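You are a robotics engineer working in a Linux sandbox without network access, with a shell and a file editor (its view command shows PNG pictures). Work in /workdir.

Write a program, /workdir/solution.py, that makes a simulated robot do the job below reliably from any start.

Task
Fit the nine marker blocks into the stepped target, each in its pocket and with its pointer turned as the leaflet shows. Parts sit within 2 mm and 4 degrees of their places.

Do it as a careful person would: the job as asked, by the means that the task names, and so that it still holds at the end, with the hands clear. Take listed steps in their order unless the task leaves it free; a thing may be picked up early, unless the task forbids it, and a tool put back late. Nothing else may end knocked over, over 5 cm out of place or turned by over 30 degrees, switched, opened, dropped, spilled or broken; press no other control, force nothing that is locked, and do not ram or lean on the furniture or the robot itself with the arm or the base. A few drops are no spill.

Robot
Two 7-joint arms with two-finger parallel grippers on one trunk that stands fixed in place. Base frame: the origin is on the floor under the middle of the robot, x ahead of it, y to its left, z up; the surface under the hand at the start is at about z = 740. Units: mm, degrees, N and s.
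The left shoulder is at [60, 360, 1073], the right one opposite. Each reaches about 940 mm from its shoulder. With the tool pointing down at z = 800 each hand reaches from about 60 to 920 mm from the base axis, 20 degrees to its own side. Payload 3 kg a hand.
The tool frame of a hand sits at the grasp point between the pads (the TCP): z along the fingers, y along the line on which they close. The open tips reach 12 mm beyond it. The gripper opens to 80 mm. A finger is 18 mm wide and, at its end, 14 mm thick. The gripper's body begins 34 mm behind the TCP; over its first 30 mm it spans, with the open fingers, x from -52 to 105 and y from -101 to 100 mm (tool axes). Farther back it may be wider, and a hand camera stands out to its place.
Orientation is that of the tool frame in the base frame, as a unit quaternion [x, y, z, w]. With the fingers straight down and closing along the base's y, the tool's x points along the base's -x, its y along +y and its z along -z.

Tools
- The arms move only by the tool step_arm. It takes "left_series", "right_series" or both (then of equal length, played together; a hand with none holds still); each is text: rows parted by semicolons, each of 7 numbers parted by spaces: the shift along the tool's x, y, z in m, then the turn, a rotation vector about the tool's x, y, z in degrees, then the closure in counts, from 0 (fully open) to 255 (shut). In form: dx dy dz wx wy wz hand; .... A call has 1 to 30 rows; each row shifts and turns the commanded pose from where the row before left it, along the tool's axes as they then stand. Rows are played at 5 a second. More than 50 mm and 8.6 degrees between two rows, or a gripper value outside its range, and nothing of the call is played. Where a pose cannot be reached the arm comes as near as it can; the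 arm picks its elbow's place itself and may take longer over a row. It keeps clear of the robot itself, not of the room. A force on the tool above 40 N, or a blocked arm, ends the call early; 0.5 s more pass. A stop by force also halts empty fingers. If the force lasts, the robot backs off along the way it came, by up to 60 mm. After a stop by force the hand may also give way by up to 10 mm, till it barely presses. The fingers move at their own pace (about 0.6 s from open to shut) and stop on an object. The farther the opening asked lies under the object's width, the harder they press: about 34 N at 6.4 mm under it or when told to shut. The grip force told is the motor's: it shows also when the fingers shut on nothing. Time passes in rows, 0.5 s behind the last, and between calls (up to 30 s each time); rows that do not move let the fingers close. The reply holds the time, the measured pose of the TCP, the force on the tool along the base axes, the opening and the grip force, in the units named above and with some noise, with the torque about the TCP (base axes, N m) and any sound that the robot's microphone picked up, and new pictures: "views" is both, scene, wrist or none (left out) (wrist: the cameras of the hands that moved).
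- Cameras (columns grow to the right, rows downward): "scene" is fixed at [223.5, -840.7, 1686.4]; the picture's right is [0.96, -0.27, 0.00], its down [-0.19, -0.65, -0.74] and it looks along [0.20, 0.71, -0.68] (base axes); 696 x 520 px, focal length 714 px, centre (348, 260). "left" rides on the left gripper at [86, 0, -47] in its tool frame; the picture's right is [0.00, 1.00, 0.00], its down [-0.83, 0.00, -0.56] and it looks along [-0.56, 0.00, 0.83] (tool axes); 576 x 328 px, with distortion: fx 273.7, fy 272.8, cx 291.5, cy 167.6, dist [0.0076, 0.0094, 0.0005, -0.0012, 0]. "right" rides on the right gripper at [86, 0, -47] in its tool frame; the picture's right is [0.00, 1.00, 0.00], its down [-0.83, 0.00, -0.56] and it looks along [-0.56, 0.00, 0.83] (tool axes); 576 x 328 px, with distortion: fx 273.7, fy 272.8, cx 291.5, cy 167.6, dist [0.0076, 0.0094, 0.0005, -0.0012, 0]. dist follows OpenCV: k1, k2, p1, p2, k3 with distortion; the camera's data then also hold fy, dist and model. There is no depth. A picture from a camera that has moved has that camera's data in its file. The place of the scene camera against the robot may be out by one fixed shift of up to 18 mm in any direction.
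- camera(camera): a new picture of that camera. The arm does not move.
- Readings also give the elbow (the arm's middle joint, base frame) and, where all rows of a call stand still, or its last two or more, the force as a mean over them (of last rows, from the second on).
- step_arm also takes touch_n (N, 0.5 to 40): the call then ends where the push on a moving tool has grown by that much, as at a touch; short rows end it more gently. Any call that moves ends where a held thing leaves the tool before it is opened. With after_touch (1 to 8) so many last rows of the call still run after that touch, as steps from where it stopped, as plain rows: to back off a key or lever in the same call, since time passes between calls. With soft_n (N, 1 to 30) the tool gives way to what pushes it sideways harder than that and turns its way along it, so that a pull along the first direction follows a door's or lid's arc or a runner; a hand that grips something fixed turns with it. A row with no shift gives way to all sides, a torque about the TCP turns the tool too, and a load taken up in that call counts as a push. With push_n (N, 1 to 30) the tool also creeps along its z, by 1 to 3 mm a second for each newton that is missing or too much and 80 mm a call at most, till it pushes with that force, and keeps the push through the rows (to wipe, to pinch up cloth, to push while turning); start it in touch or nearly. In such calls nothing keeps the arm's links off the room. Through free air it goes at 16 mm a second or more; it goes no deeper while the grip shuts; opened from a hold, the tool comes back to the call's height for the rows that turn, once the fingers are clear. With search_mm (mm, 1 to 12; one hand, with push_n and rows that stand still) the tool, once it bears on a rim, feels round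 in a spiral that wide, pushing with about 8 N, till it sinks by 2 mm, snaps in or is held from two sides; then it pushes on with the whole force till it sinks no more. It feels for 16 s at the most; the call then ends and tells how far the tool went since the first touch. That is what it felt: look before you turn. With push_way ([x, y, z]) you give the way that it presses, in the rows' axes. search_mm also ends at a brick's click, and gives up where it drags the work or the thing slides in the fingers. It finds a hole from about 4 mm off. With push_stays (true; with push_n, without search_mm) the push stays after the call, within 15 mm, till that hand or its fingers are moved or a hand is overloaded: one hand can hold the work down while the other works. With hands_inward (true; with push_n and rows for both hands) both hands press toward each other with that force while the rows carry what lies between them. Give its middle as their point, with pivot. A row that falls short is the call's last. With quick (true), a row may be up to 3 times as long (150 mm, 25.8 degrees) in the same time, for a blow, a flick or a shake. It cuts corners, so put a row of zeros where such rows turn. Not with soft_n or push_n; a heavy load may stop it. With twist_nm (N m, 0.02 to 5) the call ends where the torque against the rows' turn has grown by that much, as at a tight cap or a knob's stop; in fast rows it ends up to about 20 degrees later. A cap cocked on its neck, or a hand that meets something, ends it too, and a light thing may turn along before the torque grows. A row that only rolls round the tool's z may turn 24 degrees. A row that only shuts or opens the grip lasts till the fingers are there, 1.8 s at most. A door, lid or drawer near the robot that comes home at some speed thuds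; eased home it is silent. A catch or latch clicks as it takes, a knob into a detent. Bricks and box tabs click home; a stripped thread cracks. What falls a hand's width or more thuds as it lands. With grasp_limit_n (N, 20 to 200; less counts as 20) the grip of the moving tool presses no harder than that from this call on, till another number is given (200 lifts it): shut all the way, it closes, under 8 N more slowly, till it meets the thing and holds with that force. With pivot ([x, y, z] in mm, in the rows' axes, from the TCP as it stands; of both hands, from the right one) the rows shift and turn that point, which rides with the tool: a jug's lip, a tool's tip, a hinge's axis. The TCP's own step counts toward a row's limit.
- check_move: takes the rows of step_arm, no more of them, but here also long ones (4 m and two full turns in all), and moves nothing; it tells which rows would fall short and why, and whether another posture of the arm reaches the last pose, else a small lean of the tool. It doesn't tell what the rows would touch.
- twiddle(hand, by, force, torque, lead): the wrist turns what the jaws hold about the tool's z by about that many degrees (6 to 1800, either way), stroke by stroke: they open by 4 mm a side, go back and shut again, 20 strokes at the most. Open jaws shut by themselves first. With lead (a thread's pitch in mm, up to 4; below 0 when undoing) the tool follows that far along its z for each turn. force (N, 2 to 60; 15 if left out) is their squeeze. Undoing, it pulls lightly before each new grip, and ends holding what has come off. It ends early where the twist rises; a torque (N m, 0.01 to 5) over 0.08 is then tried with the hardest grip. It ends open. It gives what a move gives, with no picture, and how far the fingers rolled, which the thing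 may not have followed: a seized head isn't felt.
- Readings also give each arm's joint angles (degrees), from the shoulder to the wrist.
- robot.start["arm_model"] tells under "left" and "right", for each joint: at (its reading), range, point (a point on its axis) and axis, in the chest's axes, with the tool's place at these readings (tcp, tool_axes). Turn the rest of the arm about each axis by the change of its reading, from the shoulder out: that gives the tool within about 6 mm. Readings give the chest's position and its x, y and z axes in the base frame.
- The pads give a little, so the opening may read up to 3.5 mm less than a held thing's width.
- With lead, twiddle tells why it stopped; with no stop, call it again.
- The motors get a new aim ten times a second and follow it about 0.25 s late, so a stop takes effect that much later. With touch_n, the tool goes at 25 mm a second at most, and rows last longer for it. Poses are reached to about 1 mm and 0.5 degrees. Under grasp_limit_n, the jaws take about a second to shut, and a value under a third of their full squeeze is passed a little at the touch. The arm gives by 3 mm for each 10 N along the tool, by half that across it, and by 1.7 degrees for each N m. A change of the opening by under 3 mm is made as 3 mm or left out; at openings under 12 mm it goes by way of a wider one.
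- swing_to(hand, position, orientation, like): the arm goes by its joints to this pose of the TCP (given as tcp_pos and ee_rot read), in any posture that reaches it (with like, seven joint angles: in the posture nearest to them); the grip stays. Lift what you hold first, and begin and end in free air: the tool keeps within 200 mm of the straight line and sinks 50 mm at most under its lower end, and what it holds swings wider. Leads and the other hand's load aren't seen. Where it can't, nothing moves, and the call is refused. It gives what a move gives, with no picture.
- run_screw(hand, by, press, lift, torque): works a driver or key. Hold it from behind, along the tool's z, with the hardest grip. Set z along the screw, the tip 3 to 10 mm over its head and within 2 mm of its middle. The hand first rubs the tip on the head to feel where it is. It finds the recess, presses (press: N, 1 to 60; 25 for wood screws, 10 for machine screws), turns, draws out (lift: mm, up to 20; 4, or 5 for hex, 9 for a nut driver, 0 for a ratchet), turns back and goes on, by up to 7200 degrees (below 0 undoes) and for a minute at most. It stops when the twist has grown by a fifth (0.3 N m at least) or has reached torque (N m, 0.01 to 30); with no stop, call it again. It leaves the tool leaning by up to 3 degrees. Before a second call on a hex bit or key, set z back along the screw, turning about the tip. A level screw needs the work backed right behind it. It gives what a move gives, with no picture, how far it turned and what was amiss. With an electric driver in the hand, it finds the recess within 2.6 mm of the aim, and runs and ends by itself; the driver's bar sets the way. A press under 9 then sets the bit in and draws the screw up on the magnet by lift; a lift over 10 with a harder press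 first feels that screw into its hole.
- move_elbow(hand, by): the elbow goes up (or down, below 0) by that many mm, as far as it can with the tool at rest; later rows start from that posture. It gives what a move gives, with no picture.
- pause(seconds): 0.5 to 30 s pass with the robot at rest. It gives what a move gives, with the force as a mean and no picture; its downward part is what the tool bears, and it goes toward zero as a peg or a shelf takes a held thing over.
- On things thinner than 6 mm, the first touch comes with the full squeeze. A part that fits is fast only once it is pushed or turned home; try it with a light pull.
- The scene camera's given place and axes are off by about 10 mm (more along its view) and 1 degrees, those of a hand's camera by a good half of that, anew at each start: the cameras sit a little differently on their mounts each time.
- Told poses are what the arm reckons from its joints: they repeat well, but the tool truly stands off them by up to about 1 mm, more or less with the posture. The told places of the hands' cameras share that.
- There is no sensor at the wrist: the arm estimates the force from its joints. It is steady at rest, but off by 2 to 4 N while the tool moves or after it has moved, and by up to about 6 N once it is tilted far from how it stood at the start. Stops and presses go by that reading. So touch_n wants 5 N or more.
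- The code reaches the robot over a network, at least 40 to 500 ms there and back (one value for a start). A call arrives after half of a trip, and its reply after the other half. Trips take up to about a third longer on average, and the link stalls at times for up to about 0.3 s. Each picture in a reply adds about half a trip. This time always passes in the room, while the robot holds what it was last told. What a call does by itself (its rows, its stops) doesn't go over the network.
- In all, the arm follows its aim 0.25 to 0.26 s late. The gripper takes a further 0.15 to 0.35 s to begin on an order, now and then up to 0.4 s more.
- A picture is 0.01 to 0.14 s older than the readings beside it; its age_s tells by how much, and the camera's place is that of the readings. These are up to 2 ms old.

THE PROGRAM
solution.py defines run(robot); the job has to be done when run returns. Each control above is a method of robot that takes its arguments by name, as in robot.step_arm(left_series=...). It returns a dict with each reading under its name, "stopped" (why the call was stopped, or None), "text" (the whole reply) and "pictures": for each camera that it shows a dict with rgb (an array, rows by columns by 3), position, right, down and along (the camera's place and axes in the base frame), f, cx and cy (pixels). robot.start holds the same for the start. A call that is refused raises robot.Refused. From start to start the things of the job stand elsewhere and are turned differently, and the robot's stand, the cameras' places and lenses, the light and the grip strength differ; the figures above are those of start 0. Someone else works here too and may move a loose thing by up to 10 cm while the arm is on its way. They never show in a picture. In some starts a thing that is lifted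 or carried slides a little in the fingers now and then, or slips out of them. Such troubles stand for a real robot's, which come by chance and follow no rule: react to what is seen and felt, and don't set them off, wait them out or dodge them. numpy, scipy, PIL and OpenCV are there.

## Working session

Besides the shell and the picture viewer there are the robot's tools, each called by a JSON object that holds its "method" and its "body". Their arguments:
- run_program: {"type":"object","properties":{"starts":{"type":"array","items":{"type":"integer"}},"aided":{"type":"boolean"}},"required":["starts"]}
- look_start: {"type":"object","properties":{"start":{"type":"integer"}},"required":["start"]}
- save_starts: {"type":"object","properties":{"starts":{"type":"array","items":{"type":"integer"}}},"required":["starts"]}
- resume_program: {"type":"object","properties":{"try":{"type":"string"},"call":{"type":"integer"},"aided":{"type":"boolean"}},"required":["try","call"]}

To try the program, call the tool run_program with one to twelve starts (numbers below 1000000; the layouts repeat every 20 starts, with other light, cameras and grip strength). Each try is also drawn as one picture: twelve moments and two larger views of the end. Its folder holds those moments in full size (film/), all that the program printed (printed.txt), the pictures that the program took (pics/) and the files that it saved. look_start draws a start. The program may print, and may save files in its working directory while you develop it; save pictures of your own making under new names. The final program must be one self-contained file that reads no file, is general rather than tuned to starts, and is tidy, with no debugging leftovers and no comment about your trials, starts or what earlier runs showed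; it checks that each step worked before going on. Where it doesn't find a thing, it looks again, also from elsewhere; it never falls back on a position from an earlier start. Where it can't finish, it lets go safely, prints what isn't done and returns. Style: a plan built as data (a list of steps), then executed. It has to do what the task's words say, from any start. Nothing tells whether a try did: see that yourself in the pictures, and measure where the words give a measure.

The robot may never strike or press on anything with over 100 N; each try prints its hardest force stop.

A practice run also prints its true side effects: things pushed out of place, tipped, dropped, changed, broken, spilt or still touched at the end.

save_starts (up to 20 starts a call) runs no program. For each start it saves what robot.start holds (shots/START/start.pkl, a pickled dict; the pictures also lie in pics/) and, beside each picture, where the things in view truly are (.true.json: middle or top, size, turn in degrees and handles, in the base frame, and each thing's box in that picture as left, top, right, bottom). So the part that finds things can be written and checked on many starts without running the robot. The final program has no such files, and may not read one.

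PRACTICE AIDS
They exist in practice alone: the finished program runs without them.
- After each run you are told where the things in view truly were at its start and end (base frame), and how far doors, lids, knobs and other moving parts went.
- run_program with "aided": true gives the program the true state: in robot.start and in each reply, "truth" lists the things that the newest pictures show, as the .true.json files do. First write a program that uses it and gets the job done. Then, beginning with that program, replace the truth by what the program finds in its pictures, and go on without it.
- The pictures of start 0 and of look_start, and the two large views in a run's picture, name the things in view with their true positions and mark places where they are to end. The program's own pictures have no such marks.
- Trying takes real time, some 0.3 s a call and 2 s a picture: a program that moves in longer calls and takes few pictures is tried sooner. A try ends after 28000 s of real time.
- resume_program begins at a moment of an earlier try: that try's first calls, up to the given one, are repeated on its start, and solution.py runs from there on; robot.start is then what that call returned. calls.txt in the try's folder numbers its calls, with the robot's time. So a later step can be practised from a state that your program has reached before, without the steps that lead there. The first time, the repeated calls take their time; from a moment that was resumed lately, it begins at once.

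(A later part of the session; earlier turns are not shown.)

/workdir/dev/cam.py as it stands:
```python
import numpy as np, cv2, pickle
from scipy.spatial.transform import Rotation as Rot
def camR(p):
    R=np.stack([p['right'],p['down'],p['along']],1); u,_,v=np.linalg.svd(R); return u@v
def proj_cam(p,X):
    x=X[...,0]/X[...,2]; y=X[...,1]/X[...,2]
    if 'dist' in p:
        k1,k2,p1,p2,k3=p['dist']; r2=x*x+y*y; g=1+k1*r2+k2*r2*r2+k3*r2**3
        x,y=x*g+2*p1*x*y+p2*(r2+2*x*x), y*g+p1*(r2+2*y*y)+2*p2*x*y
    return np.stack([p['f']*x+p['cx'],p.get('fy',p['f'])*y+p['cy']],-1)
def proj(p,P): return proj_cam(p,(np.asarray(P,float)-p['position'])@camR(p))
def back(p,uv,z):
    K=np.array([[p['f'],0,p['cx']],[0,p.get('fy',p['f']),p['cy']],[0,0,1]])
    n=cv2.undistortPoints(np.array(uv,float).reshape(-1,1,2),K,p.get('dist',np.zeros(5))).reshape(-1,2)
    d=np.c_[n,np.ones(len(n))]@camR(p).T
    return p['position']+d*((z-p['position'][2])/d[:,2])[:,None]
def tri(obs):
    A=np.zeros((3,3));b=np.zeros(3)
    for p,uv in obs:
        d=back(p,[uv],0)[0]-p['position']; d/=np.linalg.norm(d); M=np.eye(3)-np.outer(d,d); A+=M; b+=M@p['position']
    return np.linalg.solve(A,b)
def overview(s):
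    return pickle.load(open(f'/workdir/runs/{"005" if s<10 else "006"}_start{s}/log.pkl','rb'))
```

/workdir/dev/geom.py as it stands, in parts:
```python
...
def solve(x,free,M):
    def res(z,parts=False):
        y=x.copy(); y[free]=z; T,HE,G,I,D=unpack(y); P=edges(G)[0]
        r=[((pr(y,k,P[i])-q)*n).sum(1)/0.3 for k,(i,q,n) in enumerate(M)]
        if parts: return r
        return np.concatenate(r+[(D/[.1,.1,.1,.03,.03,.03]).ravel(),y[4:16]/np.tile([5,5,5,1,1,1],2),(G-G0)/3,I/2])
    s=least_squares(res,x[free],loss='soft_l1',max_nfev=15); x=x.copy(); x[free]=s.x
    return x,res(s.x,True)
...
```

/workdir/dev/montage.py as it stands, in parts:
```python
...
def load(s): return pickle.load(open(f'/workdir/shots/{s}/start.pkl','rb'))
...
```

View /workdir/view/a.png

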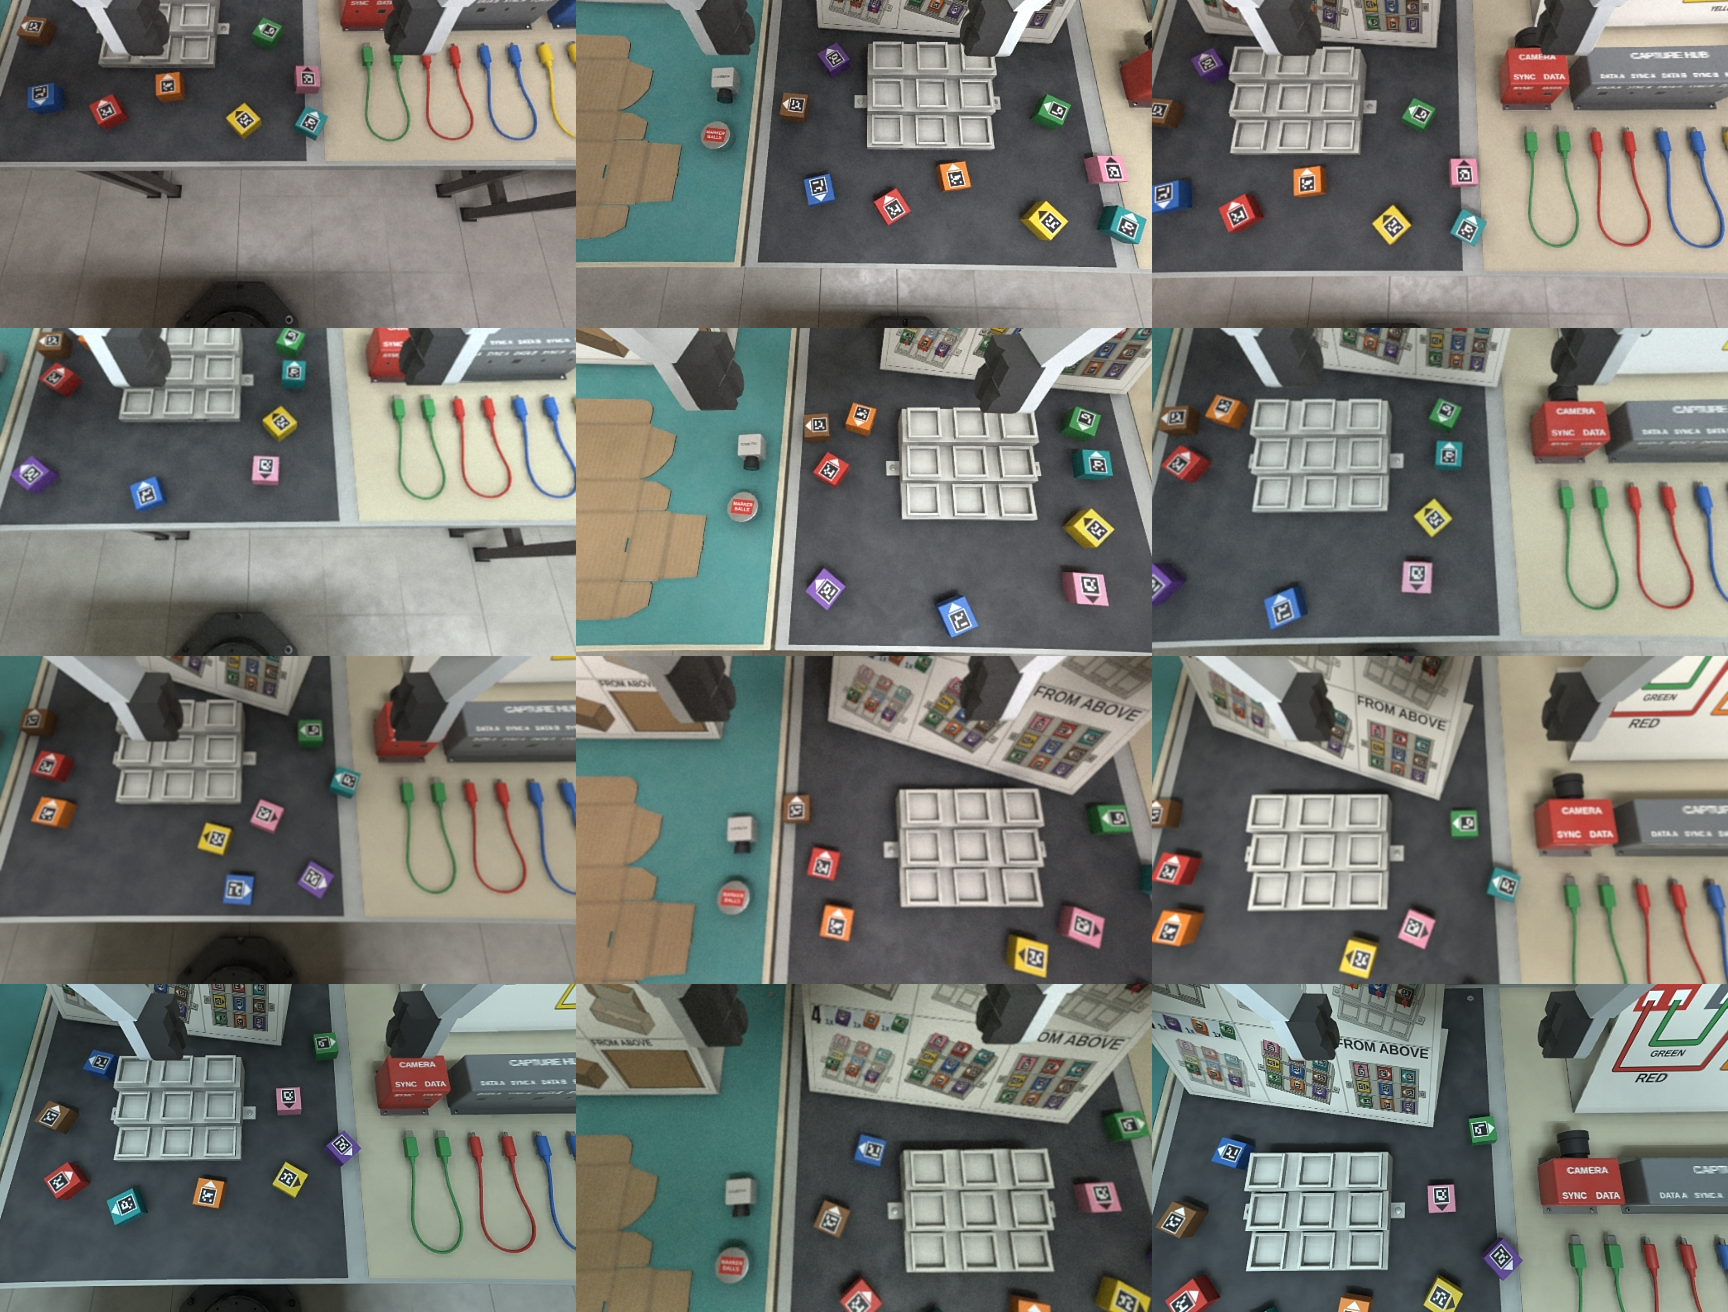

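```bash
cd /workdir; df -h . | tail -1
mkdir -p src; cat > src/1_basics.py <<'EOF'
"""Fit the nine marker blocks into the stepped target, as its leaflet shows.

Lengths are in mm, angles in degrees; a pose is a 4 x 4 matrix.
  Target frame:  on the bench under the middle pocket, x up the steps, y to the left.
  Block frame:   in the middle of the printed face, x along the pointer, z out of that face.
  Leaflet frame: on the bench in the middle of the leaflet's front foot, x to its back.
"""
from collections import namedtuple
from functools import lru_cache
from itertools import product

import cv2
import numpy as np
from scipy.ndimage import map_coordinates, maximum_filter
from scipy.optimize import least_squares
from scipy.spatial.transform import Rotation

# ---------------------------------------------------------------------------------------------
# The kit
# ---------------------------------------------------------------------------------------------

BACK, MIDDLE, FRONT = 1, 0, -1
LEFT, CENTRE, RIGHT = 1, 0, -1
AWAY, LEFTWARD, NEARWARD, RIGHTWARD = 0, 90, 180, -90

Slot = namedtuple("Slot", "row column pointer")

# The leaflet's view from above, in the order of its steps.
LEAFLET = {
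    "teal": Slot(BACK, RIGHT, LEFTWARD),
    "red": Slot(BACK, CENTRE, RIGHTWARD),
    "pink": Slot(BACK, LEFT, AWAY),
    "brown": Slot(MIDDLE, RIGHT, LEFTWARD),
    "blue": Slot(MIDDLE, CENTRE, NEARWARD),
    "yellow": Slot(MIDDLE, LEFT, RIGHTWARD),
    "purple": Slot(FRONT, RIGHT, NEARWARD),
    "orange": Slot(FRONT, CENTRE, AWAY),
    "green": Slot(FRONT, LEFT, LEFTWARD),
}

WHITE, BLACK = (225, 225, 222), (48, 48, 48)
Artwork = namedtuple("Artwork", "body pointer code")

# Each block's colour, its pointer's colour and its marker's cells, read with the pointer up.
ARTWORK = {
    "teal": Artwork((55, 160, 160), WHITE, "01110 01001 01110 10000 01001"),
    "red": Artwork((200, 58, 55), WHITE, "10000 01001 01001 10111 01001"),
    "pink": Artwork((230, 145, 175), BLACK, "01110 10111 01001 01001 10111"),
    "brown": Artwork((128, 80, 48), WHITE, "10111 10000 01001 01110 10000"),
    "blue": Artwork((58, 115, 205), WHITE, "01001 01110 10000 10000 10111"),
    "yellow": Artwork((232, 208, 70), BLACK, "01001 10111 10000 01110 01001"),
    "purple": Artwork((112, 70, 170), WHITE, "10111 01001 01110 10000 10111"),
    "orange": Artwork((230, 125, 48), WHITE, "10000 10111 01110 10000 01001"),
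    "green": Artwork((58, 150, 78), WHITE, "10000 10000 10111 01001 01110"),
}

BENCH_Z = 740.0
BLOCK_HALF, BLOCK_HEIGHT = 20.0, 24.0
MARKER_CELL, MARKER_X = 3.0, -5.0
POINTER_BASE, POINTER_TIP = 9.0, 18.3
ROW_PITCH, COLUMN_PITCH = 56.0, 70.0
STEP_HALF_WIDTH, MIDDLE_STEP, STEP_RISE = 98.0, 28.0, 16.0
RIM_HALF, RIM_HEIGHT = 24.7, 9.0
LEAFLET_HALF_WIDTH, LEAFLET_LENGTH, LEAFLET_DEPTH, LEAFLET_LEAN = 210.0, 297.0, 193.0, 27.0


# ---------------------------------------------------------------------------------------------
# Poses and boxes
# ---------------------------------------------------------------------------------------------

def pose_of(rotation, position):
    pose = np.eye(4)
    pose[:3, :3], pose[:3, 3] = rotation, position
    return pose


def step(x=0.0, y=0.0, z=0.0, rx=0.0, ry=0.0, rz=0.0):
    """The pose of a shift and a rotation vector."""
    return pose_of(cv2.Rodrigues(np.radians([float(rx), ry, rz]))[0], (x, y, z))


def step_between(start, end):
    """The arguments of step() that lead from one pose to another, in the axes of the first."""
    change = np.linalg.inv(start) @ end
    return np.r_[change[:3, 3], Rotation.from_matrix(change[:3, :3]).as_rotvec(degrees=True)]


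def gap(start, end):
    """Distance and angle between two poses."""
    change = step_between(start, end)
    return np.linalg.norm(change[:3]), np.linalg.norm(change[3:])


def is_near(start, end, distance, angle):
    far, turned = gap(start, end)
    return far <= distance and turned <= angle


def transform(pose, points):
    return points @ np.swapaxes(pose[..., :3, :3], -1, -2) + pose[..., None, :3, 3]


def heading(pose):
    return np.degrees(np.arctan2(pose[1, 0], pose[0, 0]))


def wrap(angle):
    return (angle + 180.0) % 360.0 - 180.0


def spread(limit, pitch):
    """Values that far apart from -limit to limit, with zero among them."""
    count = int(limit / pitch)
    return np.arange(-count, count + 1) * pitch


Box = namedtuple("Box", "pose half")


def box(frame, low, high):
    low, high = np.array(low, float), np.array(high, float)
    return Box(frame @ step(*(low + high) / 2), (high - low) / 2)


def in_box_axes(boxes, points):
    """The points as each box has them, and the boxes' half sizes in a shape to match."""
    inverse = np.linalg.inv(np.array([b.pose for b in boxes]))
    return transform(inverse, points), np.array([b.half for b in boxes])[:, None]


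def hidden(points, eye, boxes):
    """Which points have a box between them and the eye."""
    if not boxes:
        return np.zeros(len(points), bool)
    local, half = in_box_axes(boxes, np.vstack([points, eye]))
    start, ray = local[:, :-1], local[:, -1:] - local[:, :-1] + 1e-9
    first, second = (0.2 - half - start) / ray, (half - 0.2 - start) / ray
    enters, leaves = np.minimum(first, second).max(2), np.maximum(first, second).min(2)
    return ((leaves > np.maximum(enters, 0)) & (enters < 1)).any(0)


def distance_to(boxes, points):
    """The least distance from the points to the boxes; below zero where a point is inside."""
    least = np.inf
    for pose, half in boxes:
        beyond = np.abs((points - pose[:3, 3]) @ pose[:3, :3]) - half
        outside = np.sqrt((np.maximum(beyond, 0) ** 2).sum(1).min())
        least = min(least, outside if outside > 0 else beyond.max(1).min())
    return least


def floor_height(row):
    return MIDDLE_STEP + row * STEP_RISE


def seat(colour):
    """Where a block belongs, in the target's frame."""
    row, column, pointer = LEAFLET[colour]
    return step(row * ROW_PITCH, column * COLUMN_PITCH, floor_height(row) + BLOCK_HEIGHT,
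                rz=pointer)


def block_box(pose):
    return box(pose, (-BLOCK_HALF, -BLOCK_HALF, -BLOCK_HEIGHT), (BLOCK_HALF, BLOCK_HALF, 0))


def target_boxes(target):
    boxes = []
    for row in (FRONT, MIDDLE, BACK):
        floor = target @ step(row * ROW_PITCH, 0, floor_height(row))
        boxes.append(box(floor, (-ROW_PITCH / 2, -STEP_HALF_WIDTH, -floor_height(row)),
                         (ROW_PITCH / 2, STEP_HALF_WIDTH, 0)))
        boxes += [box(floor @ step(y=column * COLUMN_PITCH), (-RIM_HALF, -RIM_HALF, 0),
                      (RIM_HALF, RIM_HALF, RIM_HEIGHT)) for column in (LEFT, CENTRE, RIGHT)]
    return boxes


def leaflet_boxes(leaflet):
    half = LEAFLET_HALF_WIDTH
    return [box(leaflet @ step(ry=LEAFLET_LEAN), (0, -half, 0), (40, half, LEAFLET_LENGTH)),
            box(leaflet, (70, -half, 0), (LEAFLET_DEPTH, half, 130))]


def finger_boxes(tool, opening):
    """Generous outlines of the fingers, for leaving them out of a picture."""
    inner = opening / 2 - 1
    return [box(tool, (-12, inner, -50), (13, inner + 24, 15)),
            box(tool, (-12, -inner - 24, -50), (13, -inner, 15))]

EOF
cat > src/2_vision.py <<'EOF'

# ---------------------------------------------------------------------------------------------
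# Pictures, and fitting a model's edges to them
# ---------------------------------------------------------------------------------------------

class View:
    """A hand camera's picture. It shares the hand's calibration, also one that comes later."""

    def __init__(self, hand, picture):
        self.hand, self.tool, self.opening = hand, hand.pose, hand.opening
        self.raw = np.asarray(picture["rgb"])
        self.focal = np.array([picture["f"], picture.get("fy", picture["f"])])
        self.centre = np.array([picture["cx"], picture["cy"]])
        self.lens = picture.get("dist", np.zeros(5))

    @property
    def camera(self):
        return self.tool @ self.hand.mount

    @property
    def eye(self):
        return self.camera[:3, 3]

    def rgb(self):
        return self.raw.astype(np.float32) * self.hand.white_gain

    def brightness(self):
        return np.log(self.rgb().mean(2) + 20)

    def tint(self, colour):
        """How much of a block's colour each pixel has: about 1 on its lit face, 0 on grey."""
        hue = np.float32(ARTWORK[colour].body) - np.float32(np.mean(ARTWORK[colour].body))
        return self.rgb() @ (hue / (hue @ hue))

    def project(self, points):
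        local = transform(np.linalg.inv(self.camera), points)
        depth = np.maximum(local[..., 2], 1.0)
        x, y = np.clip(local[..., 0] / depth, -2, 2), np.clip(local[..., 1] / depth, -2, 2)
        k1, k2, p1, p2, k3 = self.lens
        r2 = x * x + y * y
        radial = 1 + r2 * (k1 + r2 * (k2 + r2 * k3))
        bent = np.stack([x * radial + 2 * p1 * x * y + p2 * (r2 + 2 * x * x),
                         y * radial + 2 * p2 * x * y + p1 * (r2 + 2 * y * y)], -1)
        return bent * self.focal + self.centre

    def frames(self, pixels, margin=3):
        size = np.array(self.raw.shape[1::-1])
        return ((pixels >= margin) & (pixels <= size - 1 - margin)).all(-1)

    def sees(self, points, boxes=()):
        boxes = [*boxes, *finger_boxes(self.tool, self.opening)]
        return self.frames(self.project(points)) & ~hidden(points, self.eye, boxes)

    def flatten(self, plane, size, pitch):
        """The picture laid onto a square of a plane (rows along x), and its cells' coordinates."""
        cells = spread(size / 2, pitch)
        fine = (cells[:, None] + np.array([-0.25, 0.25]) * pitch).ravel()
        grid = np.stack(np.meshgrid(fine, fine, [0.0], indexing="ij"), -1)[:, :, 0]
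        pixels = self.project(transform(plane, grid)).astype(np.float32)
        flat = cv2.remap(self.rgb(), pixels, None, cv2.INTER_LINEAR)
        return cv2.resize(flat, (len(cells),) * 2, interpolation=cv2.INTER_AREA), cells


def sample(image, pixels, order=1):
    return map_coordinates(image, [pixels[..., 1], pixels[..., 0]], order=order, mode="nearest")


# Points on a model's edges: where each is, which way its edge runs, which way the picture's
# value rises across it, and the number of the picture's layer in which it does so.
Edges = namedtuple("Edges", "at along rise layer")


def edges_of(lines, pitch):
    """Edge points along lines given as (start, end, rise, layer)."""
    points = []
    for start, end, rise, layer in lines:
        start, run = np.array(start, float), np.subtract(end, start)
        count = max(1, round(np.linalg.norm(run) / pitch))
        points += [(start + run * (i + 0.5) / count, run / np.linalg.norm(run), rise, layer)
                   for i in range(count)]
    return Edges(*map(np.array, zip(*points)))


def in_sight(view, edges, pose, boxes):
    """The edge points that can be seen, together with a little of what lies round them."""
    across = np.cross(edges.along, edges.rise)
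    across *= np.sign(across @ pose[:3, :3].T @ (view.eye - pose[:3, 3]))[:, None]
    keep = view.sees(transform(pose, edges.at), boxes)
    keep &= view.sees(transform(pose, edges.at - edges.rise + across), boxes)
    return Edges(*(part[keep] for part in edges))


def edge_pixels(view, edges, pose):
    """Each edge point's pixel, and the unit step across the edge toward its higher side."""
    pixels = view.project(transform(pose, edges.at))
    run = view.project(transform(pose, edges.at + 0.1 * edges.along)) - pixels
    rise = view.project(transform(pose, edges.at + 0.1 * edges.rise)) - pixels
    normals = np.c_[-run[:, 1], run[:, 0]] / np.linalg.norm(run, axis=1)[:, None]
    return pixels, normals * np.sign((normals * rise).sum(1))[:, None]


def read_layers(layers, edges, pixels, order=1):
    """Each edge point's own layer at its pixels; the first axis counts the points."""
    values = np.zeros(pixels.shape[:-1])
    for number, layer in enumerate(layers):
        own = edges.layer == number
        values[own] = sample(layer, pixels[own], order)
    return values


def score_poses(view, layers, edges, poses, width, ceiling):
    """For each pose, the mean rise across the model's edges, taken over so many pixels."""
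    layers = [cv2.GaussianBlur(layer, (0, 0), width / 2) for layer in layers]
    normals = edge_pixels(view, edges, poses[len(poses) // 2])[1][:, None] * width / 2
    scores = []
    for some in np.array_split(poses, len(poses) // 500 + 1):
        pixels = view.project(transform(some, edges.at)).swapaxes(0, 1)
        rise = (read_layers(layers, edges, pixels + normals)
                - read_layers(layers, edges, pixels - normals))
        scores.append((np.clip(rise, -ceiling, ceiling) * view.frames(pixels)).mean(0))
    return np.concatenate(scores)


def pose_grid(pose, about, **ranges):
    """A pose, changed in the axes of another by every combination of step()'s arguments."""
    relative = np.linalg.inv(about) @ pose
    changes = [step(**dict(zip(ranges, values))) for values in product(*ranges.values())]
    return about @ np.array(changes) @ relative


def match_edges(view, layers, edges, pose, reach):
    """For each edge point: the steepest rise within reach, its normal and a weight for it."""
    pixels, normals = edge_pixels(view, edges, pose)
    offsets = spread(reach + 0.5, 0.25)
    profile = read_layers(layers, edges, pixels[:, None] + offsets[:, None] * normals[:, None], 3)
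    slope, offsets = profile[:, 4:] - profile[:, :-4], offsets[2:-2]
    peak = (slope * np.exp(-0.5 * (offsets / reach) ** 2)).argmax(1)
    inner = np.clip(peak, 1, len(offsets) - 2)
    before, top, after = (slope[np.arange(len(peak)), inner + i] for i in (-1, 0, 1))
    vertex = np.clip(0.5 * (before - after) / np.minimum(before - 2 * top + after, -1e-9), -2, 2)
    weight = np.clip((top - 0.012) / 0.04, 0, 1) * (peak == inner)
    return pixels + (offsets[inner] + 0.25 * vertex)[:, None] * normals, normals, weight


Fit = namedtuple("Fit", "pose support points")


def fit_edges(view, layers, edges_at, pose, expected, about, doubt, reaches):
    """Bring a model's edges onto those of the picture, starting from a pose.

    The result may depart from the expected pose by about `doubt` (step()'s six arguments, in
    the axes of `about`). Its support is the share of the edge points that found their edge.
    """
    layers = [cv2.GaussianBlur(layer, (0, 0), 0.6) for layer in layers]
    relative = np.linalg.inv(about) @ expected
    change = step_between(about, pose @ np.linalg.inv(relative))
    for reach in reaches:
        edges = edges_at(pose)
        if len(edges.at) < 12:
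            return Fit(pose, 0.0, len(edges.at))
        found, normals, weight = match_edges(view, layers, edges, pose, reach)

        def misses(values):
            pixels = view.project(transform(about @ step(*values) @ relative, edges.at))
            return ((pixels - found) * normals).sum(1)

        for _ in range(4):
            miss = misses(change)
            slopes = np.stack([misses(change + nudge) - miss for nudge in np.eye(6) * 0.01], 1) * 100
            trust = 2 * weight / (1 + (miss / (0.25 * reach)) ** 2)
            pull = 1 / np.square(doubt)
            change = change - np.linalg.solve((slopes.T * trust) @ slopes + np.diag(pull),
                                              (slopes.T * trust) @ miss + pull * change)
        pose = about @ step(*change) @ relative
    return Fit(pose, np.mean((weight > 0.2) & (np.abs(misses(change)) < 0.8)), len(edges.at))


# ---------------------------------------------------------------------------------------------
# Finding the target and the leaflet
# ---------------------------------------------------------------------------------------------

SIDEWAYS = [np.array(way, float) for way in ((1, 0, 0), (0, 1, 0), (-1, 0, 0), (0, -1, 0))]
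UP = np.array([0.0, 0.0, 1.0])


@lru_cache(None)
def target_edges():
    """The outer top edges of the rims and the front edges of the steps."""
    lines = []
    for row in (FRONT, MIDDLE, BACK):
        floor = np.array([row * ROW_PITCH, 0, floor_height(row)])
        brink, span = floor - (ROW_PITCH / 2, 0, 0), np.array([0, STEP_HALF_WIDTH - 3, 0])
        lines.append((brink - span, brink + span, SIDEWAYS[0], 0))
        for column, out in product((LEFT, CENTRE, RIGHT), SIDEWAYS):
            middle = floor + (0, column * COLUMN_PITCH, RIM_HEIGHT) + RIM_HALF * out
            span = (RIM_HALF - 3) * np.cross(UP, out)
            lines.append((middle - span, middle + span, -out, 0))
    return edges_of(lines, 4.0)


def spot_target(view):
    """The target's rough pose, as a pale rectangle on the dark mat, and how well that matches."""
    pitch = 4.0
    plane = step(view.eye[0] + 120, view.eye[1], BENCH_Z + MIDDLE_STEP)
    flat, cells = view.flatten(plane, 800, pitch)
    pale = np.log(flat.min(2) + 20)
    pale[flat.max(2) == 0] = np.median(pale[flat.max(2) > 0])
    patch = np.stack(np.meshgrid(*[spread(140, pitch)] * 2, indexing="ij"), -1)
    best = (-1.0, None)
    for turn in spread(40, 4):
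        local = np.abs(patch @ step(rz=turn)[:2, :2])
        beyond = (local - (1.5 * ROW_PITCH + 2, STEP_HALF_WIDTH)).max(2)
        match = cv2.matchTemplate(pale, np.float32(beyond < 0), cv2.TM_CCOEFF_NORMED,
                                  mask=np.float32(beyond < 28))
        match[~(np.abs(match) <= 1)] = -1
        i, j = np.add(np.unravel_index(match.argmax(), match.shape), len(patch) // 2)
        if match.max() > best[0]:
            best = (match.max(), plane @ step(cells[i], cells[j], -MIDDLE_STEP, rz=turn))
    return best


def fit_target(view, guess, boxes, rough=False):
    """The target's pose by its edges. A rough guess may be some 25 mm out, else a few."""
    def edges_at(pose):
        return in_sight(view, target_edges(), pose, target_boxes(pose) + boxes)

    layers = [view.brightness()]
    if not rough:
        return fit_edges(view, layers, edges_at, guess, guess, view.tool,
                         (2, 2, 2, 0.4, 0.4, 0.4), (6, 4, 2.5, 2))
    edges = Edges(*(part[::4] for part in edges_at(guess)))
    if len(edges.at) < 12:
        return Fit(guess, 0.0, 0)
    pose = guess
    for span, pitch, turn, width in ((28, 3.5, 6, 6), (3, 1, 2, 3)):
        poses = pose_grid(pose, pose, x=spread(span, pitch), y=spread(span, pitch),
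                          z=spread(span / 2 + 2, 2 * pitch), rz=spread(turn, turn / 2))
        pose = poses[score_poses(view, layers, edges, poses, width, 0.2).argmax()]
    return fit_edges(view, layers, edges_at, pose, pose, pose, (9, 9, 9, 2, 2, 3), (5, 4, 3, 2, 2))


@lru_cache(None)
def leaflet_edges():
    """The leaflet's foot and the lower ends of its sides: white card against the dark mat."""
    slope = step(ry=LEAFLET_LEAN)[:3, 2]
    corner = np.array([0, LEAFLET_HALF_WIDTH, 0])
    lines = [(-corner, corner, slope, 0)]
    for sign in (1, -1):
        lines += [(sign * corner, sign * corner + 60 * slope, -sign * SIDEWAYS[1], 0)] * 2
    return edges_of(lines, 14.0)


def find_leaflet(views, target, guess=None):
    """The leaflet's pose behind the target, or near a guess; None if it does not stand out."""
    stages = [(7, 1, 12, 2, 2, 0.5, 3)]
    if guess is None:
        stages.insert(0, (120, 6, 180, 12, 36, 3, 10))
    else:
        stages.insert(0, (110, 5, 110, 10, 30, 2.5, 10))
    pose = target @ step(x=190) if guess is None else guess
    for x, x_pitch, y, y_pitch, turn, turn_pitch, width in stages:
        poses = pose_grid(pose, pose, x=spread(x, x_pitch), y=spread(y, y_pitch),
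                          rz=spread(turn, turn_pitch))
        scores = [score_poses(view, [np.log(view.rgb().min(2) + 20)], leaflet_edges(), poses,
                              width, 0.4) for view in views]
        pose = poses[np.sum(scores, 0).argmax()]
    return pose, np.max(scores, 1)


# ---------------------------------------------------------------------------------------------
# Finding the blocks
# ---------------------------------------------------------------------------------------------

MATCH_PITCH, MATCH_TURNS = 1.5, np.arange(0.0, 360.0, 5.0)
MATCH_CELLS = spread(BLOCK_HALF, MATCH_PITCH)
MATCH_RADIUS = np.hypot(*np.meshgrid(MATCH_CELLS, MATCH_CELLS))
MATCH_DISC = MATCH_RADIUS < BLOCK_HALF - 1


def marker_cells(colour):
    """The marker with its black border and a white ring, 1 for white; rows run against x."""
    code = [[int(bit) for bit in word] for word in ARTWORK[colour].code.split()]
    return np.pad(np.pad(code, 1), 1, constant_values=1)


def paint(colour, x, y):
    """The colours of a block's printed face at these points."""
    art = ARTWORK[colour]
    row, column = 4.5 - (x - MARKER_X) / MARKER_CELL, 4.5 - y / MARKER_CELL
    on_marker = (np.abs(row - 4.5) < 4) & (np.abs(column - 4.5) < 4)
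    white = marker_cells(colour)[row[on_marker].astype(int), column[on_marker].astype(int)]
    face = np.full((*x.shape, 3), art.body, np.float32)
    face[(x > POINTER_BASE) & (np.abs(y) < POINTER_TIP - x)] = art.pointer
    face[on_marker] = np.where(white[:, None], WHITE, BLACK)
    return face


def normalise(patches):
    """Patches (..., points, 3) as unit vectors, each channel less its mean."""
    flat = (patches - patches.mean(-2, keepdims=True)).reshape(*patches.shape[:-2], -1)
    return flat / (np.linalg.norm(flat, axis=-1, keepdims=True) + 1e-6)


@lru_cache(None)
def face_patterns():
    """Every block's face in every turn, slightly blurred: (blocks x turns, values)."""
    fine = (MATCH_CELLS[:, None] + np.array([-1, 0, 1]) * MATCH_PITCH / 3).ravel()
    grid = np.stack(np.meshgrid(fine, fine, indexing="ij"), -1)
    faces = []
    for colour, turn in product(ARTWORK, MATCH_TURNS):
        face = paint(colour, *np.moveaxis(grid @ step(rz=turn)[:2, :2], -1, 0))
        faces.append(cv2.GaussianBlur(face, (0, 0), 2.2)[1::3, 1::3][MATCH_DISC])
    return normalise(np.array(faces))


Sighting = namedtuple("Sighting", "colour pose match")


def spot_blocks(view, plane, size):
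    """The printed faces that lie in a square of a plane, the best matches first."""
    flat, cells = view.flatten(plane, size + 60, MATCH_PITCH)
    vivid = (flat.max(2) - flat.min(2)) / (flat.max(2) + 20)
    ring, core = np.float32((MATCH_RADIUS > 14) & MATCH_DISC), np.float32(MATCH_RADIUS < 7)
    likely = cv2.filter2D(vivid, -1, ring / ring.sum() - core / core.sum())
    half, play = len(MATCH_CELLS) // 2, 6
    peaks = (likely == maximum_filter(likely, 11)) & (likely > 0.06)
    places = [place for place in np.argwhere(peaks)
              if half + play <= place.min() and place.max() < len(cells) - half - play]
    windows = np.lib.stride_tricks.sliding_window_view(flat, MATCH_DISC.shape, (0, 1))
    sightings = []
    for i, j in sorted(places, key=lambda place: -likely[tuple(place)])[:50]:
        near = windows[i - half - play:i - half + play + 1, j - half - play:j - half + play + 1]
        match = normalise(near[..., MATCH_DISC].swapaxes(-1, -2)) @ face_patterns().T
        di, dj, pattern = np.unravel_index(match.argmax(), match.shape)
        number, turn = divmod(pattern, len(MATCH_TURNS))
        pose = plane @ step(cells[i + di - play], cells[j + dj - play], rz=MATCH_TURNS[turn])
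        sightings.append(Sighting(list(ARTWORK)[number], pose, match.max()))
    return sorted(sightings, key=lambda sighting: -sighting.match)


@lru_cache(None)
def print_lines(colour):
    """The borders between the marker's black and white cells."""
    cells, lines = marker_cells(colour), []
    for (row, column), white in np.ndenumerate(cells[1:-1, 1:-1]):
        middle = np.array([MARKER_X + (3 - row) * MARKER_CELL, (3 - column) * MARKER_CELL, 0])
        for out in SIDEWAYS:
            if not white and cells[row + 1 - int(out[0]), column + 1 - int(out[1])]:
                border, span = middle + out * MARKER_CELL / 2, np.cross(UP, out)
                lines.append((border - span, border + span, out, 0))
    return lines


def block_edges(view, colour, pose):
    """A block's outline against what is behind it and, if that faces the camera, its print."""
    half = np.array([BLOCK_HALF, BLOCK_HALF, BLOCK_HEIGHT / 2])
    centre = np.array([0, 0, -BLOCK_HEIGHT / 2])
    eye = transform(np.linalg.inv(pose), view.eye[None])[0] - centre
    faces = [*SIDEWAYS, UP, -UP]
    facing = [(eye - half * out) @ out / np.linalg.norm(eye - half * out) for out in faces]
    lines = list(print_lines(colour)) if facing[4] > 0.35 else []
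    for (shown, toward), (other, away) in product(zip(faces, facing), repeat=2):
        if toward > 0.15 and away < 0 and shown @ other == 0:
            middle, span = centre + half * (shown + other), (half - 2) * np.cross(shown, other)
            lines.append((middle - span, middle + span, -other, 1))
    return edges_of(lines, 2.0)


def fit_block(view, colour, pose, expected, about, doubt, reaches, boxes=()):
    def edges_at(pose):
        return in_sight(view, block_edges(view, colour, pose), pose, boxes)

    layers = [view.brightness(), view.tint(colour)]
    return fit_edges(view, layers, edges_at, pose, expected, about, doubt, reaches)

EOF
cat > dev/off.py <<'EOF'
import sys,glob,pickle,json,time; sys.path.insert(0,'/workdir/dev')
for f in sorted(glob.glob('/workdir/src/[12]_*.py')): exec(compile(open(f).read(),f,'exec'))
from cam import overview, camR
np.set_printoptions(precision=2,suppress=True,linewidth=170)
ORDER=['green','orange','purple','yellow','blue','brown','pink','red','teal']
class H:
    def __init__(s):
        a=np.radians(34.21); s.mount=pose_of(np.array([[0,1,0],[-np.cos(a),0,-np.sin(a)],[-np.sin(a),0,np.cos(a)]]).T,(86,0,-47)); s.white_gain=np.ones(3,np.float32)
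def mkview(hand,side,reading,pic):
    hand.pose=pose_of(Rotation.from_quat(reading[side+'_ee_rot']).as_matrix(),reading[side+'_tcp_pos']); hand.opening=reading[side+'_grip_width']
    return View(hand,pic)
def true_blocks(s):
    th=[t for t in json.load(open(f'/workdir/shots/{s}/pics/000_scene.true.json'))['things'] if t['name']=='marker block']
    assert len(th)==9
    return {c:step(t['centre'][0],t['centre'][1],764,rz=t['yaw']+90) for c,t in zip(ORDER,th)}
def true_things(s):
    th={}
    for c in('scene','left','right'):
        for t in json.load(open(f'/workdir/shots/{s}/pics/000_{c}.true.json'))['things']: th.setdefault(t['name'],t)
    for _,r in overview(s):
        for t in r['truth']: th.setdefault(t['name'],t)
    return th
def true_target(s):
    c=true_things(s)['pocket camera']['centre']; return step(c[0]-535+514,round((c[1]-397)/50)*50+55,740)
def true_leaflet(s):
    t=true_things(s).get('leaflet')
    return None if t is None else step(*t['centre'][:2],740,rz=t['yaw']+90)@step(-96.5)
def overlay(view,items,scale=2):
    im=cv2.resize(view.raw[:,:,::-1],None,fx=scale,fy=scale,interpolation=cv2.INTER_CUBIC)
    for pts,col in items:
        for u in view.project(pts): cv2.circle(im,tuple((((u+.5)*scale-.5)*16).astype(int)),18,col,-1,cv2.LINE_AA,4)
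    return im[::-1,::-1]
EOF
cat > dev/t1.py <<'EOF'
exec(open('/workdir/dev/off.py').read())
for s in range(20):
    t0=time.time(); TB=true_blocks(s); TT=true_target(s); hs={'left':H(),'right':H()}
    V=[mkview(hs[h],h,r,r['pictures'][h]) for _,r in overview(s) for h in hs]
    T=[spot_target(v) for v in V]; b=max(T,key=lambda t:t[0])
    good={};bad=[]
    for v in V:
        for c,p,m in spot_blocks(v,step(v.eye[0]+100,v.eye[1],764),700):
            if is_near(p,TB[c],25,10): good[c]=max(good.get(c,0),m)
            else: bad.append((round(float(m),2),c,p[:2,3].round().tolist(),round(min(np.linalg.norm(p[:2,3]-q[:2,3]) for q in TB.values()))))
    t1=time.time(); lf,sc=find_leaflet(V[2:],b[1]); TL=true_leaflet(s)
    print(s,'T',np.array([t[0] for t in T]),step_between(TT,b[1])[[0,1,5]],'B',len(good),'%.2f'%min(good.values()),sorted(bad)[-1:],'L',None if TL is None else step_between(TL,lf)[[0,1,5]].round(),sc,'%.1f %.1f'%(t1-t0,time.time()-t1))
EOF
python3 dev/t1.py
```

```text
/dev/vda        252G  1.7G   80G   3% /
0 T [0.83 0.79 0.72 0.63] [5.77 2.23 0.  ] B 9 0.88 [(0.57, 'orange', [734.0, -81.0], 153)] L [ 6. -3.  0.] [0.39 0.38] 2.4 0.7
1 T [0.81 0.75 0.81 0.75] [4.21 2.04 0.  ] B 9 0.90 [(0.51, 'brown', [933.0, -401.0], 293)] L [-1. -2. -0.] [0.4  0.32] 2.5 1.0
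2 T [0.66 0.71 0.85 0.86] [ 1.71 -6.38  0.  ] B 9 0.88 [(0.54, 'pink', [682.0, -362.0], 190)] L [-4.  3. -1.] [0.4  0.38] 2.7 0.9
3 T [0.79 0.82 0.74 0.67] [-1.89 -8.41  0.  ] B 9 0.90 [(0.54, 'teal', [503.0, 288.0], 131)] L [-3. -1. -1.] [0.32 0.36] 2.6 0.9
4 T [0.85 0.76 0.72 0.62] [-6.08  4.83  0.  ] B 9 0.89 [(0.55, 'yellow', [366.0, -189.0], 37)] L [-2. -4.  3.] [0.4  0.29] 2.6 0.9
5 T [0.62 0.52 0.77 0.79] [-1.65 -2.62  0.  ] B 9 0.90 [(0.51, 'teal', [698.0, 344.0], 127)] L [ -1. -86.  -1.] [0.16 0.24] 2.5 0.9
6 T [0.71 0.65 0.66 0.49] [-2.69  8.67  0.  ] B 9 0.90 [(0.54, 'yellow', [670.0, 10.0], 192)] L [ 2.  5. -1.] [0.36 0.34] 2.9 0.8
7 T [0.77 0.77 0.82 0.79] [4.21 8.96 0.  ] B 9 0.88 [(0.57, 'pink', [513.0, -414.0], 167)] L [ 1.  4. -1.] [0.4 0.4] 2.7 0.9
8 T [0.48 0.61 0.76 0.81] [ 0.41 -4.62  0.  ] B 9 0.92 [(0.55, 'pink', [580.0, 155.0], 31)] L [-5.  2. -1.] [0.31 0.28] 2.7 1.0
9 T [0.78 0.78 0.83 0.77] [ 0.45 -1.25  0.  ] B 9 0.85 [(0.52, 'yellow', [511.0, -506.0], 334)] L [-2. -3. -0.] [0.39 0.35] 2.5 0.8
10 T [0.78 0.78 0.75 0.65] [ -2.53 -10.63   0.  ] B 8 0.87 [(0.55, 'pink', [469.0, -376.0], 146)] L [3. 1. 0.] [0.38 0.4 ] 2.1 0.7
11 T [0.68 0.8  0.61 0.64] [10.11 -3.03  0.  ] B 9 0.91 [(0.58, 'orange', [700.0, -181.0], 126)] L [ 1. -7.  0.] [0.36 0.38] 2.4 0.9
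12 T [0.67 0.59 0.83 0.84] [-2.48 -3.59  0.  ] B 9 0.85 [(0.58, 'orange', [766.0, -117.0], 146)] L [-2. -1.  0.] [0.4 0.4] 2.5 0.9
13 T [0.59 0.55 0.78 0.76] [-3.63  2.75  0.  ] B 9 0.87 [(0.51, 'yellow', [671.0, -512.0], 300)] L None [0.31 0.31] 2.6 0.9
14 T [0.74 0.79 0.75 0.68] [  1.41 -12.63   0.  ] B 9 0.55 [(0.55, 'pink', [464.0, -468.0], 250)] L [ 5.  3. -1.] [0.35 0.4 ] 2.4 0.8
15 T [0.77 0.74 0.77 0.75] [-12.59   3.51   0.  ] B 9 0.89 [(0.57, 'orange', [769.0, -132.0], 161)] L [-6.  0. -1.] [0.36 0.33] 2.3 0.8
16 T [0.76 0.8  0.83 0.79] [4.32 0.58 0.  ] B 9 0.87 [(0.53, 'teal', [775.0, 25.0], 177)] L [ 2. -3.  1.] [0.39 0.38] 2.2 0.7
17 T [0.8  0.81 0.76 0.66] [-6.09 -7.14  0.  ] B 9 0.91 [(0.57, 'pink', [461.0, -417.0], 232)] L [-4. -2. -0.] [0.33 0.37] 2.2 0.8
18 T [0.76 0.77 0.73 0.62] [-2.24 -2.44  0.  ] B 9 0.77 [(0.83, 'yellow', [922.0, -282.0], 383)] L [-4. -2. -0.] [0.37 0.4 ] 2.4 0.8
19 T [0.63 0.75 0.79 0.85] [-1.08 -7.32  0.  ] B 9 0.89 [(0.54, 'pink', [559.0, -467.0], 167)] L [-1. -6.  1.] [0.33 0.4 ] 2.4 0.8
```

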